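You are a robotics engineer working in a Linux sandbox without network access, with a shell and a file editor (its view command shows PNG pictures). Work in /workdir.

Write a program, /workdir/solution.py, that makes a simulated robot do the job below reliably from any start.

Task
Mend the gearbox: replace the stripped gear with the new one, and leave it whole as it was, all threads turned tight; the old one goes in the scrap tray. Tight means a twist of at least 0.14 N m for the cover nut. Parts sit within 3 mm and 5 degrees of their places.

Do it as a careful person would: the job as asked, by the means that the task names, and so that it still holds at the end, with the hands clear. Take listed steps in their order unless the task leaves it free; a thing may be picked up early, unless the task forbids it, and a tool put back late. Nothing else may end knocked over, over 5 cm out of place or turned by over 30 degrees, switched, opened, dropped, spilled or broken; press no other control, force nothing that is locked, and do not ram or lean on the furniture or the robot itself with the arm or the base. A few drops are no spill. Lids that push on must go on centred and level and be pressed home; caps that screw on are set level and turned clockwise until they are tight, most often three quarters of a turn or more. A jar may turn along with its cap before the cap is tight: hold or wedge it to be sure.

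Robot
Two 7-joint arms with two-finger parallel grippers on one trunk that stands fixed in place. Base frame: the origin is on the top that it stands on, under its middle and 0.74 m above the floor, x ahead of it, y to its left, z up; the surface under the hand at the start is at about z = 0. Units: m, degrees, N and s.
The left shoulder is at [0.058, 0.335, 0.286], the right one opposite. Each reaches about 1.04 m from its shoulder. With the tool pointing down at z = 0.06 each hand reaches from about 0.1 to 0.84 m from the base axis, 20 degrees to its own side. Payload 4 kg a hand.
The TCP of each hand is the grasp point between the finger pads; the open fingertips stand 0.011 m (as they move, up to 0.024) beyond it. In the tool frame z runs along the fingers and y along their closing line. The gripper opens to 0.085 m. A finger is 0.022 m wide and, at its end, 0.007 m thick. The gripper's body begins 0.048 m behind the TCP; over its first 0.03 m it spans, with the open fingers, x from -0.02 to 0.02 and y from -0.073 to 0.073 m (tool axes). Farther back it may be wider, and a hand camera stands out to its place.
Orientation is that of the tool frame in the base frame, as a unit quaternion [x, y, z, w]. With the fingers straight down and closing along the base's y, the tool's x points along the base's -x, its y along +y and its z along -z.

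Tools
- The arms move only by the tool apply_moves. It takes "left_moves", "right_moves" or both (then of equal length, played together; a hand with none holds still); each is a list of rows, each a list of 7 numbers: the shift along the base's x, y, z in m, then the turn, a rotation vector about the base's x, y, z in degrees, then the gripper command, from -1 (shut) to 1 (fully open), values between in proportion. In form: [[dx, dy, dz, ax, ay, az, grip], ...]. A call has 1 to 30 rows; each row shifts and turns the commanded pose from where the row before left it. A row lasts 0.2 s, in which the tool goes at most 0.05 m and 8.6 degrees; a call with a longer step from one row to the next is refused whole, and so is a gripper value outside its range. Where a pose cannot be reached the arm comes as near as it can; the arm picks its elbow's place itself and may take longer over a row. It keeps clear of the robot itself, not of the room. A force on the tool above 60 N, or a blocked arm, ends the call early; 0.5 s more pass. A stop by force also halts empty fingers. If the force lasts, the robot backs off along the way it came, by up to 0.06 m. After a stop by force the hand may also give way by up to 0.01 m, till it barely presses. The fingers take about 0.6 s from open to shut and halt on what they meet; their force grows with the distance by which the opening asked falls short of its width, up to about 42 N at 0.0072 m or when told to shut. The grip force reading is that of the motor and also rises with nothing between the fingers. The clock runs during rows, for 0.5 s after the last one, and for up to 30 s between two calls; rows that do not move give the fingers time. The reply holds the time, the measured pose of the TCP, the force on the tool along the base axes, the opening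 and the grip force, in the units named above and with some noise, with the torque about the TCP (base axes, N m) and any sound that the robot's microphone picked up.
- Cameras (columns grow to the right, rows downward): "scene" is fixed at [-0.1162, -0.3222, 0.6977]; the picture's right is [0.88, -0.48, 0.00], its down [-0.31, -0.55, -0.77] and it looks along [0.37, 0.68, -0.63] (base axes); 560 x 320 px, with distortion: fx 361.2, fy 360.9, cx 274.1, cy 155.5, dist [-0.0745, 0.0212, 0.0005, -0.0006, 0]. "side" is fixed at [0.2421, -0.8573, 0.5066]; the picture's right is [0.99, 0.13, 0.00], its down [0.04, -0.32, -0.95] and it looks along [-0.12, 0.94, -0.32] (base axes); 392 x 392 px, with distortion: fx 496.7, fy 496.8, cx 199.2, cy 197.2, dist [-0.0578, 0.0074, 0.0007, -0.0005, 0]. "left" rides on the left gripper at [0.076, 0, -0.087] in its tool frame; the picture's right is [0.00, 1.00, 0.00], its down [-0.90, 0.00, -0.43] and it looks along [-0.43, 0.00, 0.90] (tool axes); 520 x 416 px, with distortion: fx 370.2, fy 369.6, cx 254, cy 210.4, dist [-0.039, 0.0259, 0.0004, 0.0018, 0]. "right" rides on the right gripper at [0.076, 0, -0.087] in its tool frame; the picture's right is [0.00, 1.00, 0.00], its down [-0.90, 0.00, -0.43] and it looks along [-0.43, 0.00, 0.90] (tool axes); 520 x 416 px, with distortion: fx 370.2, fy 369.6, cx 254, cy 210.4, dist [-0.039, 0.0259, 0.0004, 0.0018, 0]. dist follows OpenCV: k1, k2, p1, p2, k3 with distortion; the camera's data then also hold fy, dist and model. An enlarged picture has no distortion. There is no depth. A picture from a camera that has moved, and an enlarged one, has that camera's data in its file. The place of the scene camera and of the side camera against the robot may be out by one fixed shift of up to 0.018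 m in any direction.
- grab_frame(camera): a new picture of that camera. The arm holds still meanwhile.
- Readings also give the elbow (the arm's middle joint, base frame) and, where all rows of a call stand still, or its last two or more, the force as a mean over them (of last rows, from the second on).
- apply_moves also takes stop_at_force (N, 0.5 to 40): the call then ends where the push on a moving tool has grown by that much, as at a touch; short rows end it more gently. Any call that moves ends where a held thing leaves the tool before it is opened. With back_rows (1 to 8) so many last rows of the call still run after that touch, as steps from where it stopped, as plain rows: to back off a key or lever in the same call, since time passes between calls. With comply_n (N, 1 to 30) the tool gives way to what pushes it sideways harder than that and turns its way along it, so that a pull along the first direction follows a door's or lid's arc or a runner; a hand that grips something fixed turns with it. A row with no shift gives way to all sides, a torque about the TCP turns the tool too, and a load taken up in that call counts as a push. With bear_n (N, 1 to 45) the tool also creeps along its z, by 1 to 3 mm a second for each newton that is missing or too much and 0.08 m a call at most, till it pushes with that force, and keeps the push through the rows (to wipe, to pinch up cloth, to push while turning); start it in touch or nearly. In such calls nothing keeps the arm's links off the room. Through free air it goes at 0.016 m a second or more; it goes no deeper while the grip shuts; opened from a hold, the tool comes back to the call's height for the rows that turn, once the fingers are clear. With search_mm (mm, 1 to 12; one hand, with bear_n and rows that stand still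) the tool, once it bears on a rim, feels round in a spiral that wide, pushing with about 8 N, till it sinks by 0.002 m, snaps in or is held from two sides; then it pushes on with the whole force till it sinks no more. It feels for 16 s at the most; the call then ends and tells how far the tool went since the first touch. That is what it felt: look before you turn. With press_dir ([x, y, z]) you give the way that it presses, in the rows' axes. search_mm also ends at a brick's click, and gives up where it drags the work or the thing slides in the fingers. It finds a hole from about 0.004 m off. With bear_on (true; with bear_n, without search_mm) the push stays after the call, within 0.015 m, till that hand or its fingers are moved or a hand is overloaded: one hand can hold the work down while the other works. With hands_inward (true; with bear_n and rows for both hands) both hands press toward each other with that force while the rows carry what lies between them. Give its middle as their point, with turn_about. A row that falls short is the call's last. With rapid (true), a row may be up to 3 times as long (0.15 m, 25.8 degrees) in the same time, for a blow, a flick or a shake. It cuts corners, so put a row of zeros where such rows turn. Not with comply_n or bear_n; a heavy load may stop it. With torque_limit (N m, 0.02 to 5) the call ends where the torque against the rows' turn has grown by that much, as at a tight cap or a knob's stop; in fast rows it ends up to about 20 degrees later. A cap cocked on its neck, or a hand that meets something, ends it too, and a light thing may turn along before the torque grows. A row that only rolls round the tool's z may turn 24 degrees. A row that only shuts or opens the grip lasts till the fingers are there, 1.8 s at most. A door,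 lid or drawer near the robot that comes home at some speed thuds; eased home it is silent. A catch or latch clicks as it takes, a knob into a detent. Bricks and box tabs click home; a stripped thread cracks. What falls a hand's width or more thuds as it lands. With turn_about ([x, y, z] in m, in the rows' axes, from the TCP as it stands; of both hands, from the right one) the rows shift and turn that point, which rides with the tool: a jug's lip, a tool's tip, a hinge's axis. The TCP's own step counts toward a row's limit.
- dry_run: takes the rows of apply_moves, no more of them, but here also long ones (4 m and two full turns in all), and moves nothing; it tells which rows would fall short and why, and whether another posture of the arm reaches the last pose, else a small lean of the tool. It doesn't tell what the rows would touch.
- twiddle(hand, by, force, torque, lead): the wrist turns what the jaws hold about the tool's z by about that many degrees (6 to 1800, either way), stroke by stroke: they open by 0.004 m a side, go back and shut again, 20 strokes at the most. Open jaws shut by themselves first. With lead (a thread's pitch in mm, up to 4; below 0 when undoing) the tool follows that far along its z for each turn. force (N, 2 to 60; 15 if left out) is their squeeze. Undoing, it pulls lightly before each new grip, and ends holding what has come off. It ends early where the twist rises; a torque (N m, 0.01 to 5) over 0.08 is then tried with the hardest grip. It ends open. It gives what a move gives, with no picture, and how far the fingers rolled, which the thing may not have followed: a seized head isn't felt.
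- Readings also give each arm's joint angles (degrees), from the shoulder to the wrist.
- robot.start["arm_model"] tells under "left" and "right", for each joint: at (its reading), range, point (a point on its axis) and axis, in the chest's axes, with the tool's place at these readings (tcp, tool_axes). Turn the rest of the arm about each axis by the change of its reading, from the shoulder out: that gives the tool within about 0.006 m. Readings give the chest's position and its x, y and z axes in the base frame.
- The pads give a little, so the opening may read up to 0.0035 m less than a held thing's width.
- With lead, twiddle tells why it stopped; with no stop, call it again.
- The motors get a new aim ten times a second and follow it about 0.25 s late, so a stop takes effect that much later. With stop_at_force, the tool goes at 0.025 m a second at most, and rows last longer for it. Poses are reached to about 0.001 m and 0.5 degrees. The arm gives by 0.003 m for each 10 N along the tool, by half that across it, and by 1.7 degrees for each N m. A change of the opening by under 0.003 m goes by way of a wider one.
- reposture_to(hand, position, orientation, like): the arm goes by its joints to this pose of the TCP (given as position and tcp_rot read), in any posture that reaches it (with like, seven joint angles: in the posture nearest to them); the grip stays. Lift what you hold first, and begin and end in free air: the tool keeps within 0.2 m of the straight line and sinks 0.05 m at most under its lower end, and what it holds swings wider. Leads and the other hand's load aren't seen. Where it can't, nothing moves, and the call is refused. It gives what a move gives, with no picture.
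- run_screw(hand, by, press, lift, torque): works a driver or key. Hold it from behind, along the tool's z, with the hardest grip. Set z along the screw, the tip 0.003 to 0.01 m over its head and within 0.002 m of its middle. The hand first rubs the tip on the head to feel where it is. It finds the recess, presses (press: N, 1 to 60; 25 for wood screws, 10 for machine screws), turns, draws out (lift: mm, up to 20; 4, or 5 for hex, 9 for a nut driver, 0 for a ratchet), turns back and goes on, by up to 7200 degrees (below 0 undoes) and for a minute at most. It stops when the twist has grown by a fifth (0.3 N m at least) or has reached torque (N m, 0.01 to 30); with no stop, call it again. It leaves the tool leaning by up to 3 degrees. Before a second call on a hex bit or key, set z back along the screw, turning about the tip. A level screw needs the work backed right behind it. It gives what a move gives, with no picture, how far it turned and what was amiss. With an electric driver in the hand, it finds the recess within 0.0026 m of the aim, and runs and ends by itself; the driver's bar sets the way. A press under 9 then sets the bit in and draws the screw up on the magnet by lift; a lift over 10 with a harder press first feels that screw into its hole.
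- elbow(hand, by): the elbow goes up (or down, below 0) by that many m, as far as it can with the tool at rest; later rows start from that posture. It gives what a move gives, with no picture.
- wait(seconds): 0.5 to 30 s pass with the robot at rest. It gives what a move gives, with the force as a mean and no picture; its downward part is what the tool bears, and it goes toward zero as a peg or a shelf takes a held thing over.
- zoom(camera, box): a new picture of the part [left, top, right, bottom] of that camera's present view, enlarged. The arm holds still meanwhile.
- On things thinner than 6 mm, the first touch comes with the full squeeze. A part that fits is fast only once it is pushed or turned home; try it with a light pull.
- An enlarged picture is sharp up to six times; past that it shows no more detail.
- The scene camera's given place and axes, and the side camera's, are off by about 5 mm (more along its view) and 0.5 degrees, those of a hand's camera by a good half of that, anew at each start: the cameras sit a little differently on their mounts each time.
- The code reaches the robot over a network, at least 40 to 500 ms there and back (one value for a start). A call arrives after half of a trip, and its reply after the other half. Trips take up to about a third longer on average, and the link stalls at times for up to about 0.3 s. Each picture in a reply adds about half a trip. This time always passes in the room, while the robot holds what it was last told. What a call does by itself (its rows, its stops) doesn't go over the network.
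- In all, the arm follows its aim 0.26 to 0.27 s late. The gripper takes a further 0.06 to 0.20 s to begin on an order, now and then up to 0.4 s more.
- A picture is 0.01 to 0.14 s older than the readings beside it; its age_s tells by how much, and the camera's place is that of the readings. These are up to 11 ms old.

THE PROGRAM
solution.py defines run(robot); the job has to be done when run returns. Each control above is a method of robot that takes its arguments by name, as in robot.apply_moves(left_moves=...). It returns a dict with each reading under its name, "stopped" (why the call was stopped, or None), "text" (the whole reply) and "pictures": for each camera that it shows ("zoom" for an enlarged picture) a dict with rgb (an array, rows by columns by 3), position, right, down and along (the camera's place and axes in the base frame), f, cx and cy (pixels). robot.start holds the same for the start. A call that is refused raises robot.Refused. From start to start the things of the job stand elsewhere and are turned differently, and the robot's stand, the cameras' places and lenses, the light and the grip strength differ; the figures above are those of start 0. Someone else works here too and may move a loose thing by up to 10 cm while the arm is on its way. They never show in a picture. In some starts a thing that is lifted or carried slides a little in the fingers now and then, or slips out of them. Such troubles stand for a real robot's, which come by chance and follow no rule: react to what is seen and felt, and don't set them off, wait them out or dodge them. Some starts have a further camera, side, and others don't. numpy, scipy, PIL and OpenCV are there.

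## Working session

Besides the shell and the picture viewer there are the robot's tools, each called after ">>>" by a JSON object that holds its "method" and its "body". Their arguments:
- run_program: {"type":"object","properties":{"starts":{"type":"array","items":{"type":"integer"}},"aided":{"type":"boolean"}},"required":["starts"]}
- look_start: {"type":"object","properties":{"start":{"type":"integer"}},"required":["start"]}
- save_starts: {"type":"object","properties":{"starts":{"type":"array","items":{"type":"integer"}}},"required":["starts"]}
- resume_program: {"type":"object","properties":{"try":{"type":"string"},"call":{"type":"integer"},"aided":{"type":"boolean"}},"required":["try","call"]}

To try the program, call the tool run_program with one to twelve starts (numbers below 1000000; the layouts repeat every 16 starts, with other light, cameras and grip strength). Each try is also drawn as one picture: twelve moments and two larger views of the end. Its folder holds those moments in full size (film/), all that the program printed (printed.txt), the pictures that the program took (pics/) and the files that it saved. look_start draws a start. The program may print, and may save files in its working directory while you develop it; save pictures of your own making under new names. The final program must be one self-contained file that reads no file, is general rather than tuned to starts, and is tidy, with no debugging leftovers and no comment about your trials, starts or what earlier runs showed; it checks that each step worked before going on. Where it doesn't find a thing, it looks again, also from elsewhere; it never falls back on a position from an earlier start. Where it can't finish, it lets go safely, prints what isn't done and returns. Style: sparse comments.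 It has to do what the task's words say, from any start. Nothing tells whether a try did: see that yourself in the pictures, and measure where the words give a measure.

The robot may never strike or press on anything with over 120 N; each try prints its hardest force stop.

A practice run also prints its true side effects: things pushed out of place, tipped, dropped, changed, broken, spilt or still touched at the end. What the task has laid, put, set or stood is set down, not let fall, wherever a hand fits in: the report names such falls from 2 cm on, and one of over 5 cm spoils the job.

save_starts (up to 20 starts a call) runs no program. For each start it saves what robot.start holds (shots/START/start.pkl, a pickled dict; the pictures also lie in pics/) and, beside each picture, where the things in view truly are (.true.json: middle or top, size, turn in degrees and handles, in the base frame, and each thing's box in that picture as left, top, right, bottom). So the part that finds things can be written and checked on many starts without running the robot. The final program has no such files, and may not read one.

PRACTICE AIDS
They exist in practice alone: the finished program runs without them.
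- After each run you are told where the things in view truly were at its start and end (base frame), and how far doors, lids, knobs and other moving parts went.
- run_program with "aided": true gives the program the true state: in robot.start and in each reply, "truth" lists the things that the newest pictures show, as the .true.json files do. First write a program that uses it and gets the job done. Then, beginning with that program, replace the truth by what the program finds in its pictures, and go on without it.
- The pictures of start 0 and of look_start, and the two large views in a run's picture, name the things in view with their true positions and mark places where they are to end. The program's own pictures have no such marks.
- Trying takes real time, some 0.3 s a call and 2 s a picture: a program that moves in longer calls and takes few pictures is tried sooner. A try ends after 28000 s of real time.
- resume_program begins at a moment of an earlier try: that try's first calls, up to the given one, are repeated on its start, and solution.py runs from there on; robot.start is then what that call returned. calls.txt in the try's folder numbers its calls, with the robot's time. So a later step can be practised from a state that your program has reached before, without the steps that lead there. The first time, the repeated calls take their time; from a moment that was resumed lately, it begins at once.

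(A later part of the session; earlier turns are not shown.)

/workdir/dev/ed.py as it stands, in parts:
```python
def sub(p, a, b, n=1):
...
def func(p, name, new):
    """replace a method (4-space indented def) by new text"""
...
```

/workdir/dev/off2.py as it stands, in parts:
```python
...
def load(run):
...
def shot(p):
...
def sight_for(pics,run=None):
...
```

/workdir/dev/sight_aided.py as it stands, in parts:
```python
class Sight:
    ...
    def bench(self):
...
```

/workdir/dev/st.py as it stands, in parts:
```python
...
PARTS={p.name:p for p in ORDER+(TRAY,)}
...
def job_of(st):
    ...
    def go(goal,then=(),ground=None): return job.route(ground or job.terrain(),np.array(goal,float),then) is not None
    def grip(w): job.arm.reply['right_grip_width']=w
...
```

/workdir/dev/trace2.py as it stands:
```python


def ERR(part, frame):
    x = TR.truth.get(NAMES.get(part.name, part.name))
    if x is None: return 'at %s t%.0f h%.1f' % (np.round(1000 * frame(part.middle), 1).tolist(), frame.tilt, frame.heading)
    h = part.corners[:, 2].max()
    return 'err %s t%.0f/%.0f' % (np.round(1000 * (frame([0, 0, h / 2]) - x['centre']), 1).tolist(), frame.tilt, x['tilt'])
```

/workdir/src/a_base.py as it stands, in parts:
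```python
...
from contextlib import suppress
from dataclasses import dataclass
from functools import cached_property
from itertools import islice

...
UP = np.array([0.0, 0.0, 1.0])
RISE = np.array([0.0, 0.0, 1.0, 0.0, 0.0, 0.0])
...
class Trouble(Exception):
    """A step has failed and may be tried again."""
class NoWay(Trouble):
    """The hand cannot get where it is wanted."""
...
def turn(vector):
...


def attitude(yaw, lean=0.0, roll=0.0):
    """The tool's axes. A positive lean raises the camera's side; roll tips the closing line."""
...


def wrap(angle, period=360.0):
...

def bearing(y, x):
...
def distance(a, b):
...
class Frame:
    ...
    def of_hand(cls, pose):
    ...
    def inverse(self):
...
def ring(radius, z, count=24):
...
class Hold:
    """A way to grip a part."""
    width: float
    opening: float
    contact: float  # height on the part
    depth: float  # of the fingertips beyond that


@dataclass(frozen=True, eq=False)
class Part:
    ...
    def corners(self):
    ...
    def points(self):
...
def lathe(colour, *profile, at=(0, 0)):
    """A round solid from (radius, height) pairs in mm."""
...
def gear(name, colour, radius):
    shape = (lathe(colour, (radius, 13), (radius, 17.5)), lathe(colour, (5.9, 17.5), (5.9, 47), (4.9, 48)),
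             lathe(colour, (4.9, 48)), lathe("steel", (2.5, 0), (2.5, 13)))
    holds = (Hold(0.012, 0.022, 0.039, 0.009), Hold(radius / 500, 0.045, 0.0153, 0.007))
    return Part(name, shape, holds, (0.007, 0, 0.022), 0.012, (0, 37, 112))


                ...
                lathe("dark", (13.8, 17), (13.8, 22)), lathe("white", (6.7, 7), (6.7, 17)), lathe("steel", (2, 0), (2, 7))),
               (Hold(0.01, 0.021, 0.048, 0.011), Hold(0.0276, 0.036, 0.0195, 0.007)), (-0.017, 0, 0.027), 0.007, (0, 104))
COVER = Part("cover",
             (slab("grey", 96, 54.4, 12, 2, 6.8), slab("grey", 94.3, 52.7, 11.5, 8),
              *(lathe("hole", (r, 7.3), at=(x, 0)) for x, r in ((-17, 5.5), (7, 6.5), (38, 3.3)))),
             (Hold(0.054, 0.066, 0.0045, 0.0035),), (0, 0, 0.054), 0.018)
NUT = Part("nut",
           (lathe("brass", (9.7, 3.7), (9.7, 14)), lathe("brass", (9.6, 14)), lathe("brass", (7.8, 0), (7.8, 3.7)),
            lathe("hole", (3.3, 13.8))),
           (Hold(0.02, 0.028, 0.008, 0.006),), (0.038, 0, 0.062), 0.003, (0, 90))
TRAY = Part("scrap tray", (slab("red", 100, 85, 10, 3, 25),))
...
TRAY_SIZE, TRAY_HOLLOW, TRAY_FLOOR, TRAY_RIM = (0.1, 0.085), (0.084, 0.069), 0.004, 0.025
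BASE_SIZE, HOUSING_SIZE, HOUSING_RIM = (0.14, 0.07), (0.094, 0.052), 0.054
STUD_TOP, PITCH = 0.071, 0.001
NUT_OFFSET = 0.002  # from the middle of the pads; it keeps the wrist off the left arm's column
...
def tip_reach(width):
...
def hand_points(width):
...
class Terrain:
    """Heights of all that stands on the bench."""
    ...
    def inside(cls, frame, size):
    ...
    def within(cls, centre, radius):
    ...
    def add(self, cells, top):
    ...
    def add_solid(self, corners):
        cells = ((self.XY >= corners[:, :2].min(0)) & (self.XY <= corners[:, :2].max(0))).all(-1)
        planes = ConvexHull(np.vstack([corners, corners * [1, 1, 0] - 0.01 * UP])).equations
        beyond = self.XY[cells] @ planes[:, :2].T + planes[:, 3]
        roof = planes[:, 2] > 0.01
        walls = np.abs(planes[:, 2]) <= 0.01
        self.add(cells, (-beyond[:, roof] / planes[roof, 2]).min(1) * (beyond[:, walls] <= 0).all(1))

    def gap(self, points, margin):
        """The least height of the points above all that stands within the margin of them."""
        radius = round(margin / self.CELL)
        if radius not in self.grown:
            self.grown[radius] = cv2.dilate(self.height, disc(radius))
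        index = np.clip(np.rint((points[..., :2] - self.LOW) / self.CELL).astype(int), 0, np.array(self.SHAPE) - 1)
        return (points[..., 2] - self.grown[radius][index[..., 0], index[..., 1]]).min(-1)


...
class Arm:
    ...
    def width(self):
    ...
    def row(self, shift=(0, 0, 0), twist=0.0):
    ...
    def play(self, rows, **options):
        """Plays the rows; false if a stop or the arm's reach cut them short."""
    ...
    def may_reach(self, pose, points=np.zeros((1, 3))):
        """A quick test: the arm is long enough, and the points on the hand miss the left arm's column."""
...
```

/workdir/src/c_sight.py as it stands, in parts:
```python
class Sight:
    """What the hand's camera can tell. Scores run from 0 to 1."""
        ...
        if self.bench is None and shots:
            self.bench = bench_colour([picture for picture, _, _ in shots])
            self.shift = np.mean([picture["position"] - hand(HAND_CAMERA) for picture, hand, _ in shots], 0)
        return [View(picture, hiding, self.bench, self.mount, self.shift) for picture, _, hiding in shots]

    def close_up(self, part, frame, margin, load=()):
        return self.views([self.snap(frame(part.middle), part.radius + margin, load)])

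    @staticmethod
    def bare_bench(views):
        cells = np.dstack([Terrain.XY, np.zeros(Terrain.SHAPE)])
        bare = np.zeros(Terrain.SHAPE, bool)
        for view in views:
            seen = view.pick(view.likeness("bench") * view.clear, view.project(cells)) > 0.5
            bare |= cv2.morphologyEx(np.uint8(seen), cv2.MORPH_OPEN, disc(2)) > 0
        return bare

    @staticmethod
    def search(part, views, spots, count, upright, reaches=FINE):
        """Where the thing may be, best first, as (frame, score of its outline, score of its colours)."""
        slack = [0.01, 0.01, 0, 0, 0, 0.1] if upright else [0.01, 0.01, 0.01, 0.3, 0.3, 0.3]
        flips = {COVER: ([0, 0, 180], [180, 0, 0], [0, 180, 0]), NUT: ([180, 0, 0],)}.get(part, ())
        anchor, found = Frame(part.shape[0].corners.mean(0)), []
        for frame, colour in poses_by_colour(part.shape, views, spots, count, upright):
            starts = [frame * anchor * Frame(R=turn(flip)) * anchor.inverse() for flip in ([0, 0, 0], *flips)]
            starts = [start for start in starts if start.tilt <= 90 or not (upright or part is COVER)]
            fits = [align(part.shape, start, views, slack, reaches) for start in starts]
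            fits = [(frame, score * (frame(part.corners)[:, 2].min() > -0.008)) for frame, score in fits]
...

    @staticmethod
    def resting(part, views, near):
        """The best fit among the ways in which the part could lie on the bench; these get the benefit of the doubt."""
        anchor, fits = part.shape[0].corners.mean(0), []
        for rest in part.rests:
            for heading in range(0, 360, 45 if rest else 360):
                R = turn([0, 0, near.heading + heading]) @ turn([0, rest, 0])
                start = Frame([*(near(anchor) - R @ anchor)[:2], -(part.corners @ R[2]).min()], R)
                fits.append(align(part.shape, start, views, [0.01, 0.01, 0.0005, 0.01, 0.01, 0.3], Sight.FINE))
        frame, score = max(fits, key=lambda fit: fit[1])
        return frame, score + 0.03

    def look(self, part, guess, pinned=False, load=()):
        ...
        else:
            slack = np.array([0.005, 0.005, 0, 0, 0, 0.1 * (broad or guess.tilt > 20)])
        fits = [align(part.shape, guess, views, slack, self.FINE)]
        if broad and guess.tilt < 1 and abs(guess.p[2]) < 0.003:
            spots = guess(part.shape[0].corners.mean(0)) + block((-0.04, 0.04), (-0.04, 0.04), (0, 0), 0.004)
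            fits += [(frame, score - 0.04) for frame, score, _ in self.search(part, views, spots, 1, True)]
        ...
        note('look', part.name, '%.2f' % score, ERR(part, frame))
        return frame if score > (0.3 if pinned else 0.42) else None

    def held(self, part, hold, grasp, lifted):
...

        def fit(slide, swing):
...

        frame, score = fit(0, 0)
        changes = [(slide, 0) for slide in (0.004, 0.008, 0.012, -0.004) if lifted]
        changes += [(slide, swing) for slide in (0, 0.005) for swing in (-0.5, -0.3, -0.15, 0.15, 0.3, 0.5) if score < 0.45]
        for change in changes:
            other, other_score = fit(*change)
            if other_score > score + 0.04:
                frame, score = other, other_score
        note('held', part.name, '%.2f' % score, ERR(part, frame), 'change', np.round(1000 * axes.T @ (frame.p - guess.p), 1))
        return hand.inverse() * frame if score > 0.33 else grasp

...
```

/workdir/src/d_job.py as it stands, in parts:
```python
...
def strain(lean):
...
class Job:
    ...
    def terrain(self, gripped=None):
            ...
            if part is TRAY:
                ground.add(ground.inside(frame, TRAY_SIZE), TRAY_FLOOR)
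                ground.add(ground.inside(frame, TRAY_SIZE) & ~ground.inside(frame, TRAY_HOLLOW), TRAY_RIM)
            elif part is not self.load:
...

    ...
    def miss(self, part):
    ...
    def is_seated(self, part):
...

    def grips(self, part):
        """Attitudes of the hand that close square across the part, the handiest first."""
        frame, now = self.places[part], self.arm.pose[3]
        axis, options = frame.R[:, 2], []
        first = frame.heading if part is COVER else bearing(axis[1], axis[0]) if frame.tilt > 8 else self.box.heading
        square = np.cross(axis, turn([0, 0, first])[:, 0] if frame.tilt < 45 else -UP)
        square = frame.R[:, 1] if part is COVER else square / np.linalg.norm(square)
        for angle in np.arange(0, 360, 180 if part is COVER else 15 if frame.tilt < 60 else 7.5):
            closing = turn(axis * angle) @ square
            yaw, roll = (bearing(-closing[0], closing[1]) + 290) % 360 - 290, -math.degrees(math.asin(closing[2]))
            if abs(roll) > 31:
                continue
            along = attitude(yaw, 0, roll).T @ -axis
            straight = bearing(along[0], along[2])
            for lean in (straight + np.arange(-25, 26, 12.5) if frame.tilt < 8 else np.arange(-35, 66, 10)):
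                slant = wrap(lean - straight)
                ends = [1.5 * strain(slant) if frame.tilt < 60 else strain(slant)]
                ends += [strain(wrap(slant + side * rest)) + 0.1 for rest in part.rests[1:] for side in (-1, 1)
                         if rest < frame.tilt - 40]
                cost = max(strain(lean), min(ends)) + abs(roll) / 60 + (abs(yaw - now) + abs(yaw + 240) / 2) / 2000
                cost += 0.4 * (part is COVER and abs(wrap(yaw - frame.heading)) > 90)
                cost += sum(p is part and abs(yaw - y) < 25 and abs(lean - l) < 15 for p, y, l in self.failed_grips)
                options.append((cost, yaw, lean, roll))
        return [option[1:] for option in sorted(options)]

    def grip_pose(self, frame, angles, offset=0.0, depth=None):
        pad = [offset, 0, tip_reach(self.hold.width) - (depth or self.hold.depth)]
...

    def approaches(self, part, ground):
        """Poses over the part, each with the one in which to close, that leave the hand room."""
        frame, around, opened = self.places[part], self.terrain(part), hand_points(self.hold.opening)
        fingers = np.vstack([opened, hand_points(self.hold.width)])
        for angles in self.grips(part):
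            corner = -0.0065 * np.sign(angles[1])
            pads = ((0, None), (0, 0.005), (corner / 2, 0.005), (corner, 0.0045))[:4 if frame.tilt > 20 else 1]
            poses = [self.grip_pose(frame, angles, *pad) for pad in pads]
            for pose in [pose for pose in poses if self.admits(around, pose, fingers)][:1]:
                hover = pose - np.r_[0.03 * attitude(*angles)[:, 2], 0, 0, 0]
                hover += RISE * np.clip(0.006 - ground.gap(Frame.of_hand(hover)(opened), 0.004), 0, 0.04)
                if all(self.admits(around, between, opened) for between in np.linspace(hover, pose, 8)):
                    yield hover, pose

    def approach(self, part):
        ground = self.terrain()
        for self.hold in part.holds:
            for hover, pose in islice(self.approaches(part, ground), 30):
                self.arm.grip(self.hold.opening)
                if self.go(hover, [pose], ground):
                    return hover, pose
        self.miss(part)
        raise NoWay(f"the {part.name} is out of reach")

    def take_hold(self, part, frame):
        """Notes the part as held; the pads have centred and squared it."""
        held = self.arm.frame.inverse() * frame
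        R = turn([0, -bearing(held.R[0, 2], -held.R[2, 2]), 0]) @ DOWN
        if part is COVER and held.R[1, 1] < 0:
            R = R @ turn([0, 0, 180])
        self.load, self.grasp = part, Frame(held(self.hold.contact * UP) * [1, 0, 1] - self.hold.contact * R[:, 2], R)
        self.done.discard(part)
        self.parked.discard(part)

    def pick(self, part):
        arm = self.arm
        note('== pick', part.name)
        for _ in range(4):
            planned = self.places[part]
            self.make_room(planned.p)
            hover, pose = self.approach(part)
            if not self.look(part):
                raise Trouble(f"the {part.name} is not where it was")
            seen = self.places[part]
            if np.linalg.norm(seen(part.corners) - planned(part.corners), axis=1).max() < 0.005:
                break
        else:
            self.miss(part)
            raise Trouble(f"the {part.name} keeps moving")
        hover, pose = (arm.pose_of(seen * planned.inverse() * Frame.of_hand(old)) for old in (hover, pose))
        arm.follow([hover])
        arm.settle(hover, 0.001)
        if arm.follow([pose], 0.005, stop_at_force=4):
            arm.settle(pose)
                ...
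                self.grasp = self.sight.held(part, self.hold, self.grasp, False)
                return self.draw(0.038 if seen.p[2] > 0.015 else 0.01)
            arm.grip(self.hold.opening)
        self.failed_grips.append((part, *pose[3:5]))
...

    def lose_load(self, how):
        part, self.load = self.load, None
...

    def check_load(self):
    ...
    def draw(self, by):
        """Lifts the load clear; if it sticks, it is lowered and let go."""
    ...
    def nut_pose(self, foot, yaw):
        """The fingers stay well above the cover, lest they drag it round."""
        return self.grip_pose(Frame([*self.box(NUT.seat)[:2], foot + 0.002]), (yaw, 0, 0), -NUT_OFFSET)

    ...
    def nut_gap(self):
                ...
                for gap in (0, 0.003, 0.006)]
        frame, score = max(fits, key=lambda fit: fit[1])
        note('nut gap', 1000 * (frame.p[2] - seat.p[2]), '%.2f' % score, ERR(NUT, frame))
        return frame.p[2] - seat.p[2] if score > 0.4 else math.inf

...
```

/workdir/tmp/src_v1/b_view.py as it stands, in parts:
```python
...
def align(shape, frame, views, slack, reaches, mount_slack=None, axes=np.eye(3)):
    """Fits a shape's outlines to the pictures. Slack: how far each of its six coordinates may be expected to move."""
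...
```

```bash
cd /workdir; grep "look stripped" runs/035_start21/log.txt | tail -4 | cut -c1-100; grep -n "inspect nut \[" runs/035_start28/log.txt runs/035_start40/log.txt | cut -c1-170; grep -n "^# \(TROUBLE\|DROP\|==\|look new\|short\|inspect\|guess\)" runs/035_start37/log.txt | tail -22 | cut -c1-200; grep -n "pic inspect nut" runs/035_start28/log.txt runs/035_start40/log.txt | awk '{print $1}' | cut -d: -f3 | tr '\n' ' '; grep "pic look stripped" runs/035_start21/log.txt | tail -2
```

```text
721 pic look stripped gear
# look stripped gear 0.40 err [1.2, 3.2, 2.5] t99/98
753 pic look stripped gear
# look stripped gear 0.34 err [1.8, 4.8, 3.3] t99/98
runs/035_start28/log.txt:148:# inspect nut [('0.82', 'err [-0.3, 0.0, -1.6] t0/180'), ('0.78', 'err [-0.2, -0.2, -3.3] t2/180'), ('0.79', 'err [-0.3, -0.2, -3.3] t3/180')
runs/035_start28/log.txt:436:# inspect nut [('0.76', 'err [-0.8, -0.3, -3.1] t1/180'), ('0.76', 'err [-0.8, -0.3, -3.1] t1/180'), ('0.76', 'err [-0.8, -0.3, -3.1] t1/180'
runs/035_start28/log.txt:471:# inspect nut [('0.78', 'err [-1.0, -0.3, -3.1] t1/180'), ('0.77', 'err [-1.0, -0.3, -3.2] t1/180'), ('0.77', 'err [-1.0, -0.3, -3.2] t1/180'
runs/035_start28/log.txt:503:# inspect nut [('0.76', 'err [-0.8, -0.1, -2.8] t0/180'), ('0.76', 'err [-0.7, -0.1, -2.8] t1/180'), ('0.76', 'err [-0.8, -0.1, -2.8] t1/180'
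runs/035_start28/log.txt:718:# inspect nut [('0.83', 'err [-0.6, 0.5, -1.7] t0/180'), ('0.81', 'err [-0.6, 0.3, -3.5] t1/180'), ('0.81', 'err [-0.6, 0.3, -3.5] t2/180')]
runs/035_start28/log.txt:783:# inspect nut [('0.78', 'err [-1.0, -0.1, -3.2] t1/180'), ('0.78', 'err [-1.0, -0.1, -3.3] t1/180'), ('0.78', 'err [-1.0, -0.1, -3.2] t1/180'
runs/035_start28/log.txt:819:# inspect nut [('0.76', 'err [-1.0, -0.1, -3.5] t1/180'), ('0.76', 'err [-1.0, -0.1, -3.5] t0/180'), ('0.76', 'err [-1.0, -0.1, -3.6] t1/180'
runs/035_start28/log.txt:851:# inspect nut [('0.78', 'err [-1.0, -0.1, -3.3] t1/180'), ('0.78', 'err [-1.0, -0.1, -3.3] t1/180'), ('0.78', 'err [-1.0, -0.1, -3.4] t1/180'
runs/035_start28/log.txt:886:# inspect nut [('0.79', 'err [-1.0, -0.1, -3.3] t1/180'), ('0.78', 'err [-1.1, -0.1, -3.4] t1/180'), ('0.79', 'err [-1.0, -0.1, -3.4] t1/180'
runs/035_start28/log.txt:919:# inspect nut [('0.76', 'err [-1.1, -0.1, -2.8] t1/180'), ('0.76', 'err [-1.1, -0.1, -2.8] t1/180'), ('0.58', 'err [-1.4, -0.1, 0.8] t94/180'
runs/035_start40/log.txt:386:# inspect nut [('0.85', 'err [-0.1, 0.0, -0.7] t0/180'), ('0.82', 'err [-0.1, -0.2, -1.2] t2/180'), ('0.82', 'err [-0.1, -0.2, -1.2] t2/180')
runs/035_start40/log.txt:459:# inspect nut [('0.76', 'err [-0.5, 0.2, -0.9] t1/180'), ('0.76', 'err [-0.5, 0.1, -0.9] t2/180'), ('0.76', 'err [-0.5, 0.2, -0.9] t2/180')]
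runs/035_start40/log.txt:778:# inspect nut [('0.83', 'err [-0.3, 0.2, -1.0] t0/180'), ('0.81', 'err [-0.3, -0.1, -2.0] t2/180'), ('0.81', 'err [-0.3, -0.1, -2.0] t2/180')
runs/035_start40/log.txt:896:# inspect nut [('0.75', 'err [-0.1, -0.8, -1.6] t1/180'), ('0.75', 'err [-0.1, -0.9, -1.6] t1/180'), ('0.75', 'err [-0.1, -0.9, -1.6] t1/180'
runs/035_start40/log.txt:1111:# inspect nut [('0.85', 'err [-0.2, -0.1, -0.4] t0/180'), ('0.82', 'err [-0.2, -0.2, -0.8] t2/180'), ('0.82', 'err [-0.2, -0.2, -0.8] t2/180
runs/035_start40/log.txt:1242:# inspect nut [('0.77', 'err [-0.4, -0.8, -2.0] t2/180'), ('0.77', 'err [-0.4, -0.8, -2.0] t2/180'), ('0.77', 'err [-0.4, -0.8, -2.0] t2/180
416:# == pick stripped gear
428:# == put in scrap tray
446:# short -3.6983
462:# short -3.7391
478:# short -3.0907
483:# == pick new gear
487:# look new gear 0.60 err [-0.1, 0.3, 0.0] t0/0
495:# == seat new gear
511:# short 2.3637
523:# short 0.4904
527:# look new gear 0.37 err [0.4, 0.8, 0.5] t1/0
528:# == find new gear
547:# guesses [('0.28 0.48', 'err [-0.1, 0.1, 2.5] t1/0'), ('0.23 0.46', 'err [11.4, -261.4, -28.3] t33/0'), ('0.14 0.48', 'err [134.3, -18.4, -20.8] t97/0'), ('0.11 0.48', 'err [130.5, 47.4, -11.2] t
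580:# inspect new gear [('0.26', 'err [-4.4, -2.5, -25.2] t37/0'), ('0.21', 'err [-5.8, 12.2, 5.4] t98/0'), ('0.20', 'err [-3.4, 6.9, 13.3] t88/0')]
600:# inspect new gear [('0.22', 'err [6.5, -216.3, -31.6] t112/0'), ('0.17', 'err [0.8, -223.0, -24.1] t77/0'), ('0.00', 'err [12.1, -276.5, -32.4] t18/0')]
613:# guesses [('0.16 0.57', 'err [141.4, -35.3, -17.0] t83/0'), ('0.15 0.57', 'err [142.7, -35.8, -8.1] t105/0'), ('0.17 0.51', 'err [10.1, -16.7, 3.2] t85/0'), ('0.16 0.51', 'err [12.5, 12.1, 1.6] t
645:# inspect new gear [('0.25', 'err [147.6, -32.9, -25.3] t37/0'), ('0.22', 'err [147.1, -34.7, -22.3] t107/0'), ('0.21', 'err [147.4, -34.5, -20.7] t106/0')]
666:# inspect new gear [('0.24', 'err [7.1, 7.1, -0.6] t54/0'), ('0.24', 'err [12.0, 3.9, 17.9] t87/0'), ('0.22', 'err [13.8, 13.2, 1.4] t77/0')]
679:# guesses [('0.21 0.54', 'err [143.9, -178.1, -20.9] t72/0'), ('0.18 0.48', 'err [-11.9, -0.3, -18.4] t152/0'), ('0.13 0.48', 'err [139.6, -34.5, -32.8] t111/0'), ('0.11 0.45', 'err [-73.2, 39.0, 
711:# inspect new gear [('0.26', 'err [142.5, -183.3, -34.0] t97/0'), ('0.17', 'err [169.9, -187.6, -3.5] t96/0'), ('0.16', 'err [172.2, -187.5, 2.1] t93/0')]
740:# inspect new gear [('0.33', 'err [-1.9, -1.0, -18.2] t161/0'), ('0.24', 'err [-8.9, 13.7, -4.9] t79/0'), ('0.21', 'err [5.3, 5.4, 4.6] t76/0')]
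753:# guesses [('0.15 0.59', 'err [139.6, -38.9, -8.7] t90/0'), ('0.15 0.59', 'err [139.9, -38.0, -9.6] t93/0'), ('0.16 0.52', 'err [9.9, -16.9, 4.2] t86/0'), ('0.16 0.51', 'err [9.9, -17.1, 4.5] t87/
120 121 123 125 128 131 134 346 347 349 352 355 358 372 373 375 377 380 383 386 400 401 403 406 409 412 584 585 587 590 593 596 637 638 640 643 646 649 663 664 666 668 671 674 678 692 693 695 698 701 704 718 719 721 723 726 729 732 746 747 749 752 755 759 306 307 309 312 315 318 366 367 369 372 375 378 638 639 641 644 647 650 739 740 742 745 748 751 923 924 926 929 932 935 1033 1034 1036 1039 1042 1045 721 pic look stripped gear
753 pic look stripped gear
```

```bash
cd /workdir; cat > dev/t13.py <<'E'
exec(open('/workdir/dev/off2.py').read())
N2=Part("nut",(lathe("brass", (9.7, 3.7), (9.7, 14)), lathe("brass", (9.6, 14)), lathe("brass", (7.8, 0), (7.8, 3.7)),lathe("hole", (3.3, 13.8)),
   lathe("hole",(3.3,0.2))))
N3=Part("nut",(lathe("brass", (9.7, 3.7), (9.7, 14)), lathe("brass", (9.6, 14)), lathe("steel", (7.8, 0), (7.8, 3.7)),lathe("hole", (3.3, 13.8)),
   lathe("hole",(3.3,0.2))))
ims=[]
for run,ns in (('035_start28',(128,131,134)),('035_start28',(590,593,596)),('035_start28',(352,355,358)),('035_start40',(312,315,318)),('035_start40',(644,647,650)),('035_start40',(372,375,378)),('035_start36',None),('035_start27',None),('035_start31',None),('032_start21',None)):
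    pics=load('runs/'+run); s=sight_for(pics,'runs/'+run)
    grp=[p for p in pics if p['n'] in ns] if ns else [p for p in pics if p['tag']=='inspect nut'][-3:]
    if not grp: continue
    views=s.views([shot(p) for p in grp]); x=grp[-1]['truth']['nut']; out=[]
    ims.append(cv2.resize(grp[0]['rgb'],(300,240)))
    for part in (NUT,N2,N3):
        for t in (0,180):
            f=Frame(x['centre'],turn([t,0,0]))*Frame([0,0,-0.007])
            f2,sc=align(part.shape,f,views,[0.01,0.01,0.01,0.02,0.02,0],Sight.FINE[1:])
            out.append('%.2f dz%4.1f'%(sc,1000*(f2(part.middle)[2]-x['centre'][2])))
        out.append('|')
    print(run,'t%3.0f'%x['tilt'],*out)
cv2.imwrite('tmp/a.png',np.vstack([np.hstack(ims[:5]),np.hstack((ims[5:]+ims)[:5])])[...,::-1])
E
python3 dev/t13.py
```

```text
035_start28 t180 0.79 dz-3.1 0.76 dz 1.4 | 0.79 dz-3.1 0.76 dz 1.2 | 0.79 dz-3.1 0.77 dz 1.1 |
035_start28 t180 0.81 dz-3.3 0.74 dz 1.2 | 0.81 dz-3.3 0.75 dz 1.0 | 0.81 dz-3.3 0.76 dz 1.0 |
035_start28 t180 0.76 dz-2.9 0.70 dz 1.4 | 0.76 dz-2.9 0.70 dz 1.0 | 0.76 dz-2.9 0.71 dz 1.0 |
035_start40 t180 0.82 dz-1.3 0.73 dz 3.3 | 0.82 dz-1.3 0.73 dz 3.2 | 0.82 dz-1.3 0.74 dz 3.1 |
035_start40 t180 0.81 dz-2.0 0.72 dz 2.5 | 0.81 dz-2.0 0.72 dz 2.4 | 0.81 dz-2.0 0.73 dz 2.4 |
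035_start40 t180 0.76 dz-0.9 0.69 dz 3.2 | 0.76 dz-0.9 0.69 dz 3.0 | 0.76 dz-0.9 0.69 dz 3.0 |
035_start36 t  0 0.84 dz 1.8 0.66 dz 6.4 | 0.84 dz 1.8 0.64 dz 5.9 | 0.84 dz 1.8 0.62 dz 5.8 |
035_start27 t  0 0.82 dz 1.6 0.60 dz 6.0 | 0.82 dz 1.6 0.59 dz 5.4 | 0.82 dz 1.6 0.58 dz 5.3 |
035_start31 t  0 0.75 dz 1.6 0.56 dz 6.3 | 0.75 dz 1.6 0.55 dz 5.9 | 0.75 dz 1.6 0.53 dz 5.8 |
032_start21 t  0 0.83 dz 2.8 0.63 dz 7.4 | 0.83 dz 2.8 0.62 dz 6.9 | 0.83 dz 2.8 0.59 dz 6.8 |
```

View /workdir/tmp/a.png

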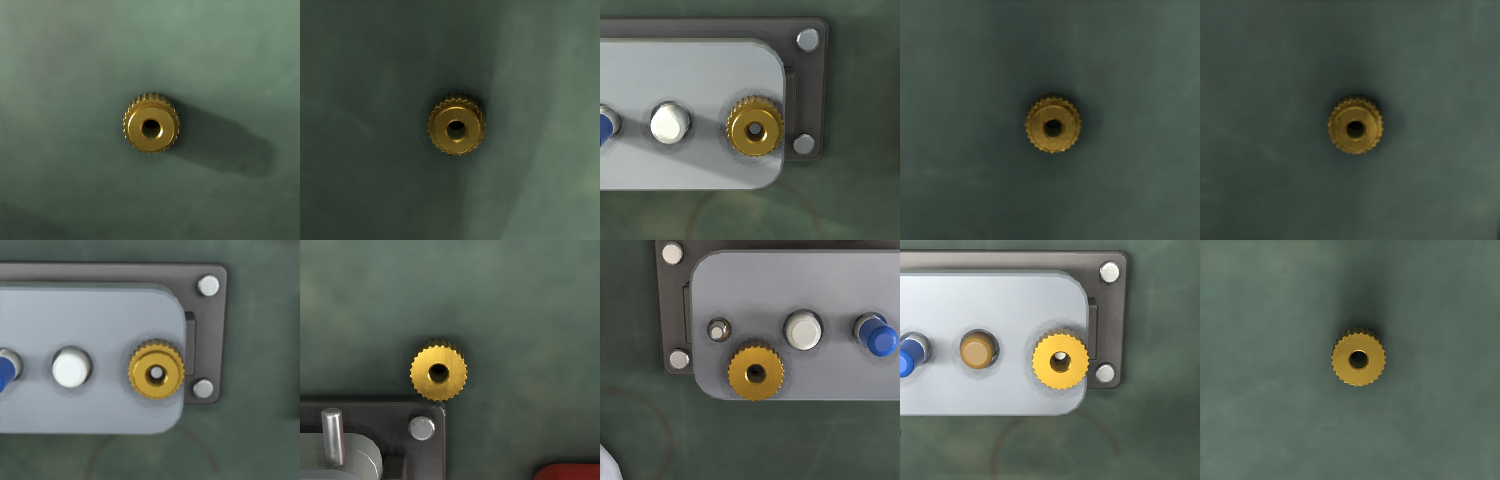

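```bash
cd /workdir; cp -r src tmp/src_v2; cat dev/ed.py; sed -n '120,124p' runs/035_start41/calls.txt | cut -c1-150; cat > tmp/e1.py <<'E'
exec(open('/workdir/dev/ed.py').read())
A,B,C,D=('a_base','b_view','c_sight','d_job')
sub(A,'from dataclasses import dataclass\n','from dataclasses import dataclass, replace\n')
sub(A,'''    depth: float  # of the fingertips beyond that
''','''    depth: float  # of the fingertips beyond that
    span: tuple  # the heights between which the pads can bear
    leeway: float = 0.0  # and how far along the part's length, either way
''')
sub(A,'''(Hold(0.012, 0.022, 0.039, 0.009), Hold(radius / 500, 0.045, 0.0153, 0.007))''','''(Hold(0.012, 0.022, 0.039, 0.009, (0.019, 0.047)), Hold(radius / 500, 0.045, 0.0153, 0.007, (0.013, 0.0175)))''')
sub(A,'''               (Hold(0.01, 0.021, 0.048, 0.011), Hold(0.0276, 0.036, 0.0195, 0.007)), (-0.017, 0, 0.027), 0.007, (0, 104))''',
'''               (Hold(0.01, 0.021, 0.048, 0.011, (0.023, 0.057)), Hold(0.0276, 0.036, 0.0195, 0.007, (0.017, 0.022))),
               (-0.017, 0, 0.027), 0.007, (0, 104))''')
sub(A,'Hold(0.054, 0.066, 0.0045, 0.0035),','Hold(0.054, 0.066, 0.0045, 0.0035, (0.0045, 0.0045), 0.036),')
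sub(A,'''lathe("brass", (7.8, 0), (7.8, 3.7)),
            lathe("hole", (3.3, 13.8))),
           (Hold(0.02, 0.028, 0.008, 0.006),), (0.038, 0, 0.062), 0.003, (0, 90))''','''lathe("brass", (7.8, 0), (7.8, 3.7)),
            lathe("hole", (3.3, 13.8)), lathe("hole", (3.3, 0.2))),
           (Hold(0.02, 0.028, 0.008, 0.006, (0.004, 0.014)),), (0.038, 0, 0.062), 0.003, (0, 90, 180))''')
sub(A,'BASE_SIZE, HOUSING_SIZE, HOUSING_RIM = (0.14, 0.07), (0.094, 0.052), 0.054','BASE_SIZE, HOUSING_SIZE, HOUSING_RIM = (0.137, 0.062), (0.094, 0.052), 0.054')
sub(A,'''        cells = ((self.XY >= corners[:, :2].min(0)) & (self.XY <= corners[:, :2].max(0))).all(-1)
        planes = ConvexHull(np.vstack([corners, corners * [1, 1, 0] - 0.01 * UP])).equations
''','''        cells = ((self.XY >= corners[:, :2].min(0)) & (self.XY <= corners[:, :2].max(0))).all(-1)
        planes = ConvexHull(np.vstack([corners, corners * [1, 1, 0] - UP]), qhull_options="QJ").equations
''')
sub(A,'''    def gap(self, points, margin):
        """The least height of the points above all that stands within the margin of them."""
''','''    def under(self, points, margin):
        """The height of all that stands within the margin of each point."""
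''')
sub(A,'''        return (points[..., 2] - self.grown[radius][index[..., 0], index[..., 1]]).min(-1)
''','''        return self.grown[radius][index[..., 0], index[..., 1]]

    def gap(self, points, margin):
        return (points[..., 2] - self.under(points, margin)).min(-1)
''')
E
python3 tmp/e1.py; grep -n "BASE_SIZE" src/*.py
```

```text
def sub(p, a, b, n=1):
    p='/workdir/src/'+p+'.py'; s=open(p).read()
    assert s.count(a)>=1, ('missing', a[:80])
    assert n==0 or s.count(a)==n, ('count', s.count(a), a[:80])
    open(p,'w').write(s.replace(a,b))
def func(p, name, new):
    """replace a method (4-space indented def) by new text"""
    import re
    p='/workdir/src/'+p+'.py'; s=open(p).read()
    m=list(re.finditer(r'^    def %s\(.*?\n(?=\n+(    def |    @|    # |def |class |# )|\Z)'%name, s, re.S|re.M))
    assert len(m)==1, (name, len(m))
    open(p,'w').write(s[:m[0].start()]+new.strip('\n')+'\n'+s[m[0].end():])
120 246.9 s apply_moves
121 248.5 s dry_run
122 252.1 s apply_moves
123 254.5 s apply_moves
124 256.0 s apply_moves
src/a_base.py:192:BASE_SIZE, HOUSING_SIZE, HOUSING_RIM = (0.137, 0.062), (0.094, 0.052), 0.054
src/d_job.py:33:            ground.add(ground.inside(self.box, BASE_SIZE), 0.03)
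src/d_job.py:256:                self.bare |= Terrain.inside(frame, BASE_SIZE)
src/d_job.py:264:        self.bare = self.sight.bare_bench(views) | Terrain.inside(self.box, np.add(BASE_SIZE, 0.008))
```

```bash
cd /workdir; cat > tmp/e2.py <<'E'
exec(open('/workdir/dev/ed.py').read())
A,B,C,D=('a_base','b_view','c_sight','d_job')
sub(A,', qhull_options="QJ"','')
sub(D,'np.add(BASE_SIZE, 0.008)','np.add(BASE_SIZE, 0.016)')
func(D,'terrain','''
    def terrain(self, gripped=None, width=1.0):
        """All that stands on the bench, but for the pieces of the gripped thing up to that width."""
        ground = Terrain(self.bare)
        ground.add(ground.within(np.zeros(2), 0.055), 0.13)
        if self.box is not None:
            housing = ground.inside(self.box, HOUSING_SIZE)
            ground.add(ground.inside(self.box, BASE_SIZE), 0.007)
            for x, y in product((-0.06, 0.06), (-0.023, 0.023)):
                ground.add(ground.within(self.box([x, y, 0]), 0.0055), 0.012)
            ground.add(ground.inside(self.box, (0.108, 0.028)), 0.03)
            ground.add(housing, 0.042)
            ground.add(housing & ~ground.inside(self.box * Frame([-0.008, 0, 0]), (0.07, 0.045)), HOUSING_RIM)
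            ground.add(ground.inside(self.box * Frame([-0.035, -0.033, 0]), (0.009, 0.022)), 0.052)
            ground.add(ground.within(self.box(NUT.seat), 0.003), STUD_TOP)
        for part, frame in self.places.items():
            if part is TRAY and part is not gripped:
                ground.add(ground.inside(frame, TRAY_SIZE), TRAY_FLOOR)
                ground.add(ground.inside(frame, TRAY_SIZE) & ~ground.inside(frame, TRAY_HOLLOW), TRAY_RIM)
            elif part is not self.load:
                for solid in part.shape:
                    if part is not gripped or np.ptp(solid.corners[:, 1]) > width + 0.002:
                        ground.add_solid(frame(solid.corners))
        return ground
'''.replace(' and part is not gripped:\n                ground.add(ground.inside(frame, TRAY_SIZE), TRAY_F',':\n                ground.add(ground.inside(frame, TRAY_SIZE), TRAY_F'))
sub(A,'from itertools import islice','from itertools import islice, product')
func(D,'admits','''
    def admits(self, ground, pose, points, shifts=np.zeros(3)):
        """Whether the hand has room in this pose, so shifted: the fingers barely, the rest with some to spare."""
        world, fingers = Frame.of_hand(pose)(points) + shifts[..., None, :], points[:, 2] > -0.03
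        return (self.arm.may_reach(pose, points) & (ground.gap(world[..., fingers, :], 0.002) > 0.0003)
                & (ground.gap(world[..., ~fingers, :], 0.006) > 0.004))
''')
func(D,'grips','''
    def grips(self, part):
        """Attitudes of the hand that close square across the part, with how awkward they are."""
        frame, now = self.places[part], self.arm.pose[3]
        axis, standing = frame.R[:, 2], not 8 < frame.tilt < 172
        first = self.box.heading if standing else bearing(axis[1], axis[0])
        square = np.cross(axis, turn([0, 0, first])[:, 0] if abs(axis[2]) > 0.7 else -UP)
        square = frame.R[:, 1] if part is COVER else square / np.linalg.norm(square)
        for angle in np.arange(0, 360, 180 if part is COVER else 15 if abs(axis[2]) > 0.5 else 7.5):
            closing = turn(axis * angle) @ square
            yaw, roll = (bearing(-closing[0], closing[1]) + 290) % 360 - 290, -math.degrees(math.asin(closing[2]))
            if abs(roll) > 31:
                continue
            along = attitude(yaw, 0, roll).T @ -axis
            straight = bearing(along[0], along[2])
            for lean in (straight + np.arange(-25, 26, 12.5) if frame.tilt < 8 else np.arange(-35, 66, 10)):
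                slant = wrap(lean - straight)
                ends = [1.5 * strain(slant) if frame.tilt < 60 else strain(slant)]
                ends += [strain(wrap(slant + side * rest)) + 0.1 for rest in part.rests[1:] for side in (-1, 1)
                         if rest < frame.tilt - 40]
                cost = max(strain(lean), min(ends)) + abs(roll) / 60 + (abs(yaw - now) + abs(yaw + 240) / 2) / 2000
                cost += 0.4 * (part is COVER and abs(wrap(yaw - frame.heading)) > 90)
                cost += sum(p is part and abs(yaw - y) < 25 and abs(lean - l) < 15 for p, y, l in self.failed_grips)
                yield cost, (yaw, lean, roll)
''')
func(D,'grip_pose','''
    @staticmethod
    def grip_pose(frame, hold, angles, offset=0.0):
        pad = [offset, 0, tip_reach(hold.width) - hold.depth]
        return np.r_[frame(hold.contact * UP) - attitude(*angles) @ pad, angles]

    @staticmethod
    def grip_shifts(frame, hold, angles):
        """Shifts of the hand that leave enough of the part between the pads, with how much worse they hold."""
        R, aside = attitude(*angles), 0.007 + 0.65 * hold.leeway
        shifts = np.array([[x, 0, -z] for x in np.linspace(-aside, aside, 5) for z in (0, 0.002, 0.0035, 0.0055, 0.009)])
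        line = np.linspace([-hold.leeway, 0, hold.span[0]], [hold.leeway, 0, hold.span[1]], 40)
        local = (line - hold.contact * UP) @ frame.R.T @ R - shifts[:, None]
        between = (np.abs(local[..., 0]) < 0.0085) & (local[..., 2] < hold.depth - 0.0032)
        length = between.mean(1) * distance(line[0], line[-1])
        cost = 0.1 * shifts.any(1) + 0.15 * np.abs(shifts[:, 0]) / aside + 0.5 * np.maximum(0, 1 - length / 0.01)
        return shifts[length > 0.003] @ R.T, cost[length > 0.003]
''')
func(D,'approaches','''
    def approaches(self, part, ground):
        """Holds that leave the hand room, the best first, each with a pose over the part and the one in which to close."""
        frame, options = self.places[part], []
        for rank, usual in enumerate(part.holds):
            around, holds = self.terrain(part, usual.width), (usual, replace(usual, opening=usual.width + 0.005))
            hands = [np.vstack([hand_points(hold.opening), hand_points(hold.width)]) for hold in holds]
            for cost, angles in self.grips(part):
                pose, (shifts, flaws) = self.grip_pose(frame, usual, angles), self.grip_shifts(frame, usual, angles)
                costs = np.array([np.where(self.admits(around, pose, hand, shifts), flaws, np.inf) for hand in hands])
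                costs += [[cost + 0.4 * rank], [cost + 0.4 * rank + 0.25]]
                if np.isfinite(costs).any():
                    narrow, k = np.unravel_index(costs.argmin(), costs.shape)
                    options.append((costs.min(), holds[narrow], pose + np.r_[shifts[k], 0, 0, 0], around))
        for _, hold, pose, around in sorted(options, key=lambda option: option[0]):
            opened = hand_points(hold.opening)
            hover = pose - np.r_[0.03 * attitude(*pose[3:])[:, 2], 0, 0, 0]
            hover += RISE * np.clip(0.006 - ground.gap(Frame.of_hand(hover)(opened), 0.004), 0, 0.04)
            if self.admits(around, pose, opened, np.linspace(0, hover[:3] - pose[:3], 8)).all():
                yield hold, hover, pose
''')
func(D,'approach','''
    def approach(self, part):
        ground = self.terrain()
        for self.hold, hover, pose in islice(self.approaches(part, ground), 40):
            self.arm.grip(self.hold.opening)
            if self.go(hover, [pose], ground):
                return hover, pose
        self.miss(part)
        if self.drag(part):
            raise Trouble(f"the {part.name} had to be drawn into the open")
        raise NoWay(f"the {part.name} is out of reach")

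    def drag(self, part):
        """Draws a thing that lies too tight for a grip into the open, with the shut fingers pressed on it."""
        arm, frame, ground, whole = self.arm, self.places[part], self.terrain(part), self.terrain()
        outline, hand = frame(part.corners), hand_points(0.0)
        if outline[:, 2].min() > 0.015:
            return False
        shifts = np.vstack([ring(radius, 0, 16) for radius in (0.015, 0.03, 0.045, 0.06)])
        ways = outline + np.linspace(0, shifts, 7)[:, :, None]
        blocked = (ground.under(ways, 0) > TRAY_FLOOR + 0.001).mean(-1)
        cost = sum((ground.under(ways[-1], margin) > TRAY_FLOOR + 0.001).mean(-1) for margin in (0, 0.008, 0.016, 0.024))
        cost += 10 * np.maximum(0, blocked[1:] - blocked[0]).sum(0) + 3 * np.linalg.norm(shifts, axis=1)
        point = frame(part.middle)
        point[2] = whole.under(point, 0.006)
        arm.grip(0.0)
        for shift in shifts[np.argsort(cost)[:6]]:
            for lean, yaw in product((0, 15, -15, 30), range(-270, -89, 30)):
                pose = np.r_[point - attitude(yaw, lean)[:, 2] * tip_reach(0), yaw, lean, 0]
                pose += RISE * (point[2] - Frame.of_hand(pose)(hand)[:, 2].min())
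                if (self.admits(ground, pose, hand, np.linspace(0, shift, 7)).all()
                        and self.go(pose + 0.025 * RISE, [pose, pose + np.r_[shift, 0, 0, 0]], whole)):
                    arm.shift(-0.032 * UP, 0.003, stop_at_force=2)
                    arm.play([arm.row()] * 4 + [arm.row(shift / 15)] * 15, bear_n=4, comply_n=8, press_dir=[0, 0, -1])
                    arm.shift(0.03 * UP)
                    self.places[part] = Frame(shift) * frame
                    return True
        return False
''')
sub(D,'''                return self.draw(0.038 if seen.p[2] > 0.015 else 0.01)
''','''                if seen.p[2] > 0.03 or self.is_seated(part):
                    return self.draw(0.038)
                return self.ease_out()
''')
sub(D,'''    def lose_load(self, how):''','''    def ease_out(self):
        """Lifts the load off the bench, and from under the gearbox's overhang."""
        self.draw(0.005)
        ground, body = self.terrain(), self.arm.frame(self.body())
        for shift in np.vstack([ring(radius, 0, 12) for radius in (0, 0.005, 0.01, 0.02, 0.03)]):
            if ground.gap(body + shift + 0.006 * UP, 0.004) > 0:
                self.arm.shift(shift + 0.005 * UP, 0.004, stop_at_force=5)
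                break
        self.check_load()

    def lose_load(self, how):''')
sub(D,'''return self.grip_pose(Frame([*self.box(NUT.seat)[:2], foot + 0.002]), (yaw, 0, 0), -NUT_OFFSET)''','''return self.grip_pose(Frame([*self.box(NUT.seat)[:2], foot + 0.002]), NUT.holds[0], (yaw, 0, 0), -NUT_OFFSET)''')
# swing only after a clear mismatch
sub(C,'''        changes += [(slide, swing) for slide in (0, 0.005) for swing in (-0.5, -0.3, -0.15, 0.15, 0.3, 0.5) if score < 0.45]
        for change in changes:
            other, other_score = fit(*change)
            if other_score > score + 0.04:
                frame, score = other, other_score
''','''        for slide in (0.004, 0.008, 0.012, -0.004) if lifted else ():
            other, other_score = fit(slide, 0)
            if other_score > score + 0.04:
                frame, score = other, other_score
        if lifted and score < 0.33:
            fits = [fit(slide, swing) for slide in (0, 0.005) for swing in np.arange(-1.5, 1.6, 0.15)]
            frame, score = max(fits, key=lambda item: item[1])
            score -= 0.12
''')
sub(C,'''        changes = [(slide, 0) for slide in (0.004, 0.008, 0.012, -0.004) if lifted]
''','')
sub(C,'''        frame, score = max(fits, key=lambda fit: fit[1])
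        return frame, score + 0.03
''','''        return max(fits, key=lambda fit: fit[1])
''')
sub(C,'''                fits.append(align(part.shape, start, views, [0.01, 0.01, 0.0005, 0.01, 0.01, 0.3], Sight.FINE))
''','''                frame, score = align(part.shape, start, views, [0.01, 0.01, 0.0005, 0.01, 0.01, 0.3], Sight.FINE)
                fits.append((frame, score + (0.17 if rest == 180 else 0.03)))
''')
sub(C,'range(0, 360, 45 if rest else 360)','range(0, 360, 45 if rest % 180 else 360)')
sub(C,'''        """The best fit among the ways in which the part could lie on the bench; these get the benefit of the doubt."""''',
'''        """The best fit among the ways in which the part could lie on the bench. These get the benefit of the doubt,
        most of all the nut on its head, whose collar shows but faintly."""''')
sub(C,'''            slack = np.array([0.005, 0.005, 0, 0, 0, 0.1 * (broad or guess.tilt > 20)])
''','''            slack = np.array([0.005, 0.005, 0, 0, 0, 0.1 * (broad or guess.tilt > 20)])
        askew = not pinned and guess.tilt > 4
        slack += askew * np.array([0, 0, 0.001, 0.02, 0.02, 0])
''')
sub(C,'(0.3 if pinned else 0.42)','(0.2 if pinned else 0.33 if askew else 0.42)')
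E
python3 tmp/e2.py; cat > dev/t14.py <<'E'
exec(open('/workdir/dev/st.py').read().split("if __name__")[0])
for st in pickle.load(open('/workdir/tmp/states.pkl','rb')):
    job=job_of(st); part=PARTS[st['part']]; t0=time.time()
    job.arm.shift=lambda *a,**k: None; job.arm.play=lambda *a,**k: None
    before=job.places[part].p
    try:
        hover,pose=job.approach(part); local=Frame.of_hand(pose).inverse()(job.places[part](job.hold.contact*UP))
        r='%s open %.0f pad %s'%(np.round(pose[3:]),1000*job.hold.opening,np.round(1000*(local-[0,0,tip_reach(job.hold.width)]),1))
    except Trouble as e: r='%s %s'%(e,np.round(1000*(job.places[part].p-before)))
    print(st['run'],st['part'],r,'%.1fs'%(time.time()-t0))
E
python3 dev/t14.py
```

```text
Traceback (most recent call last):
  File "/workdir/dev/t14.py", line 1, in <module>
    exec(open('/workdir/dev/st.py').read().split("if __name__")[0])
    ~~~~^^^^^^^^^^^^^^^^^^^^^^^^^^^^^^^^^^^^^^^^^^^^^^^^^^^^^^^^^^^
  File "<string>", line 1
    exec(open('/workdir/dev/t11.py').read().split("
                                                  ^
SyntaxError: unterminated string literal (detected at line 1)
```

```bash
cd /workdir; sed -i 's/\.split("if __name__")\[0\]/.rsplit("\\nif __name__",1)[0]/' dev/st.py dev/t14.py; python3 dev/t14.py
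```

```text
runs/035_start16 stripped gear [-265.    5.   17.] open 22 pad [ 0. -0. -7.] 3.4s
runs/035_start21 stripped gear [-103.   -5.    0.] open 17 pad [ 3.5  0.  -3.5] 2.9s
runs/035_start27 nut [-195.   -1.   -1.] open 28 pad [ 7.  0. -6.] 1.1s
runs/035_start29 spindle the spindle had to be drawn into the open [-28.  11.   0.] 3.3s
runs/035_start31 cover the cover had to be drawn into the open [ -6. -14.   0.] 1.4s
runs/035_start36 nut [-225.    0.    0.] open 28 pad [-7.  0. -6.] 1.6s
runs/035_start41 cover [-260.    0.    0.] open 66 pad [-30.4   0.   -3.5] 0.8s
```

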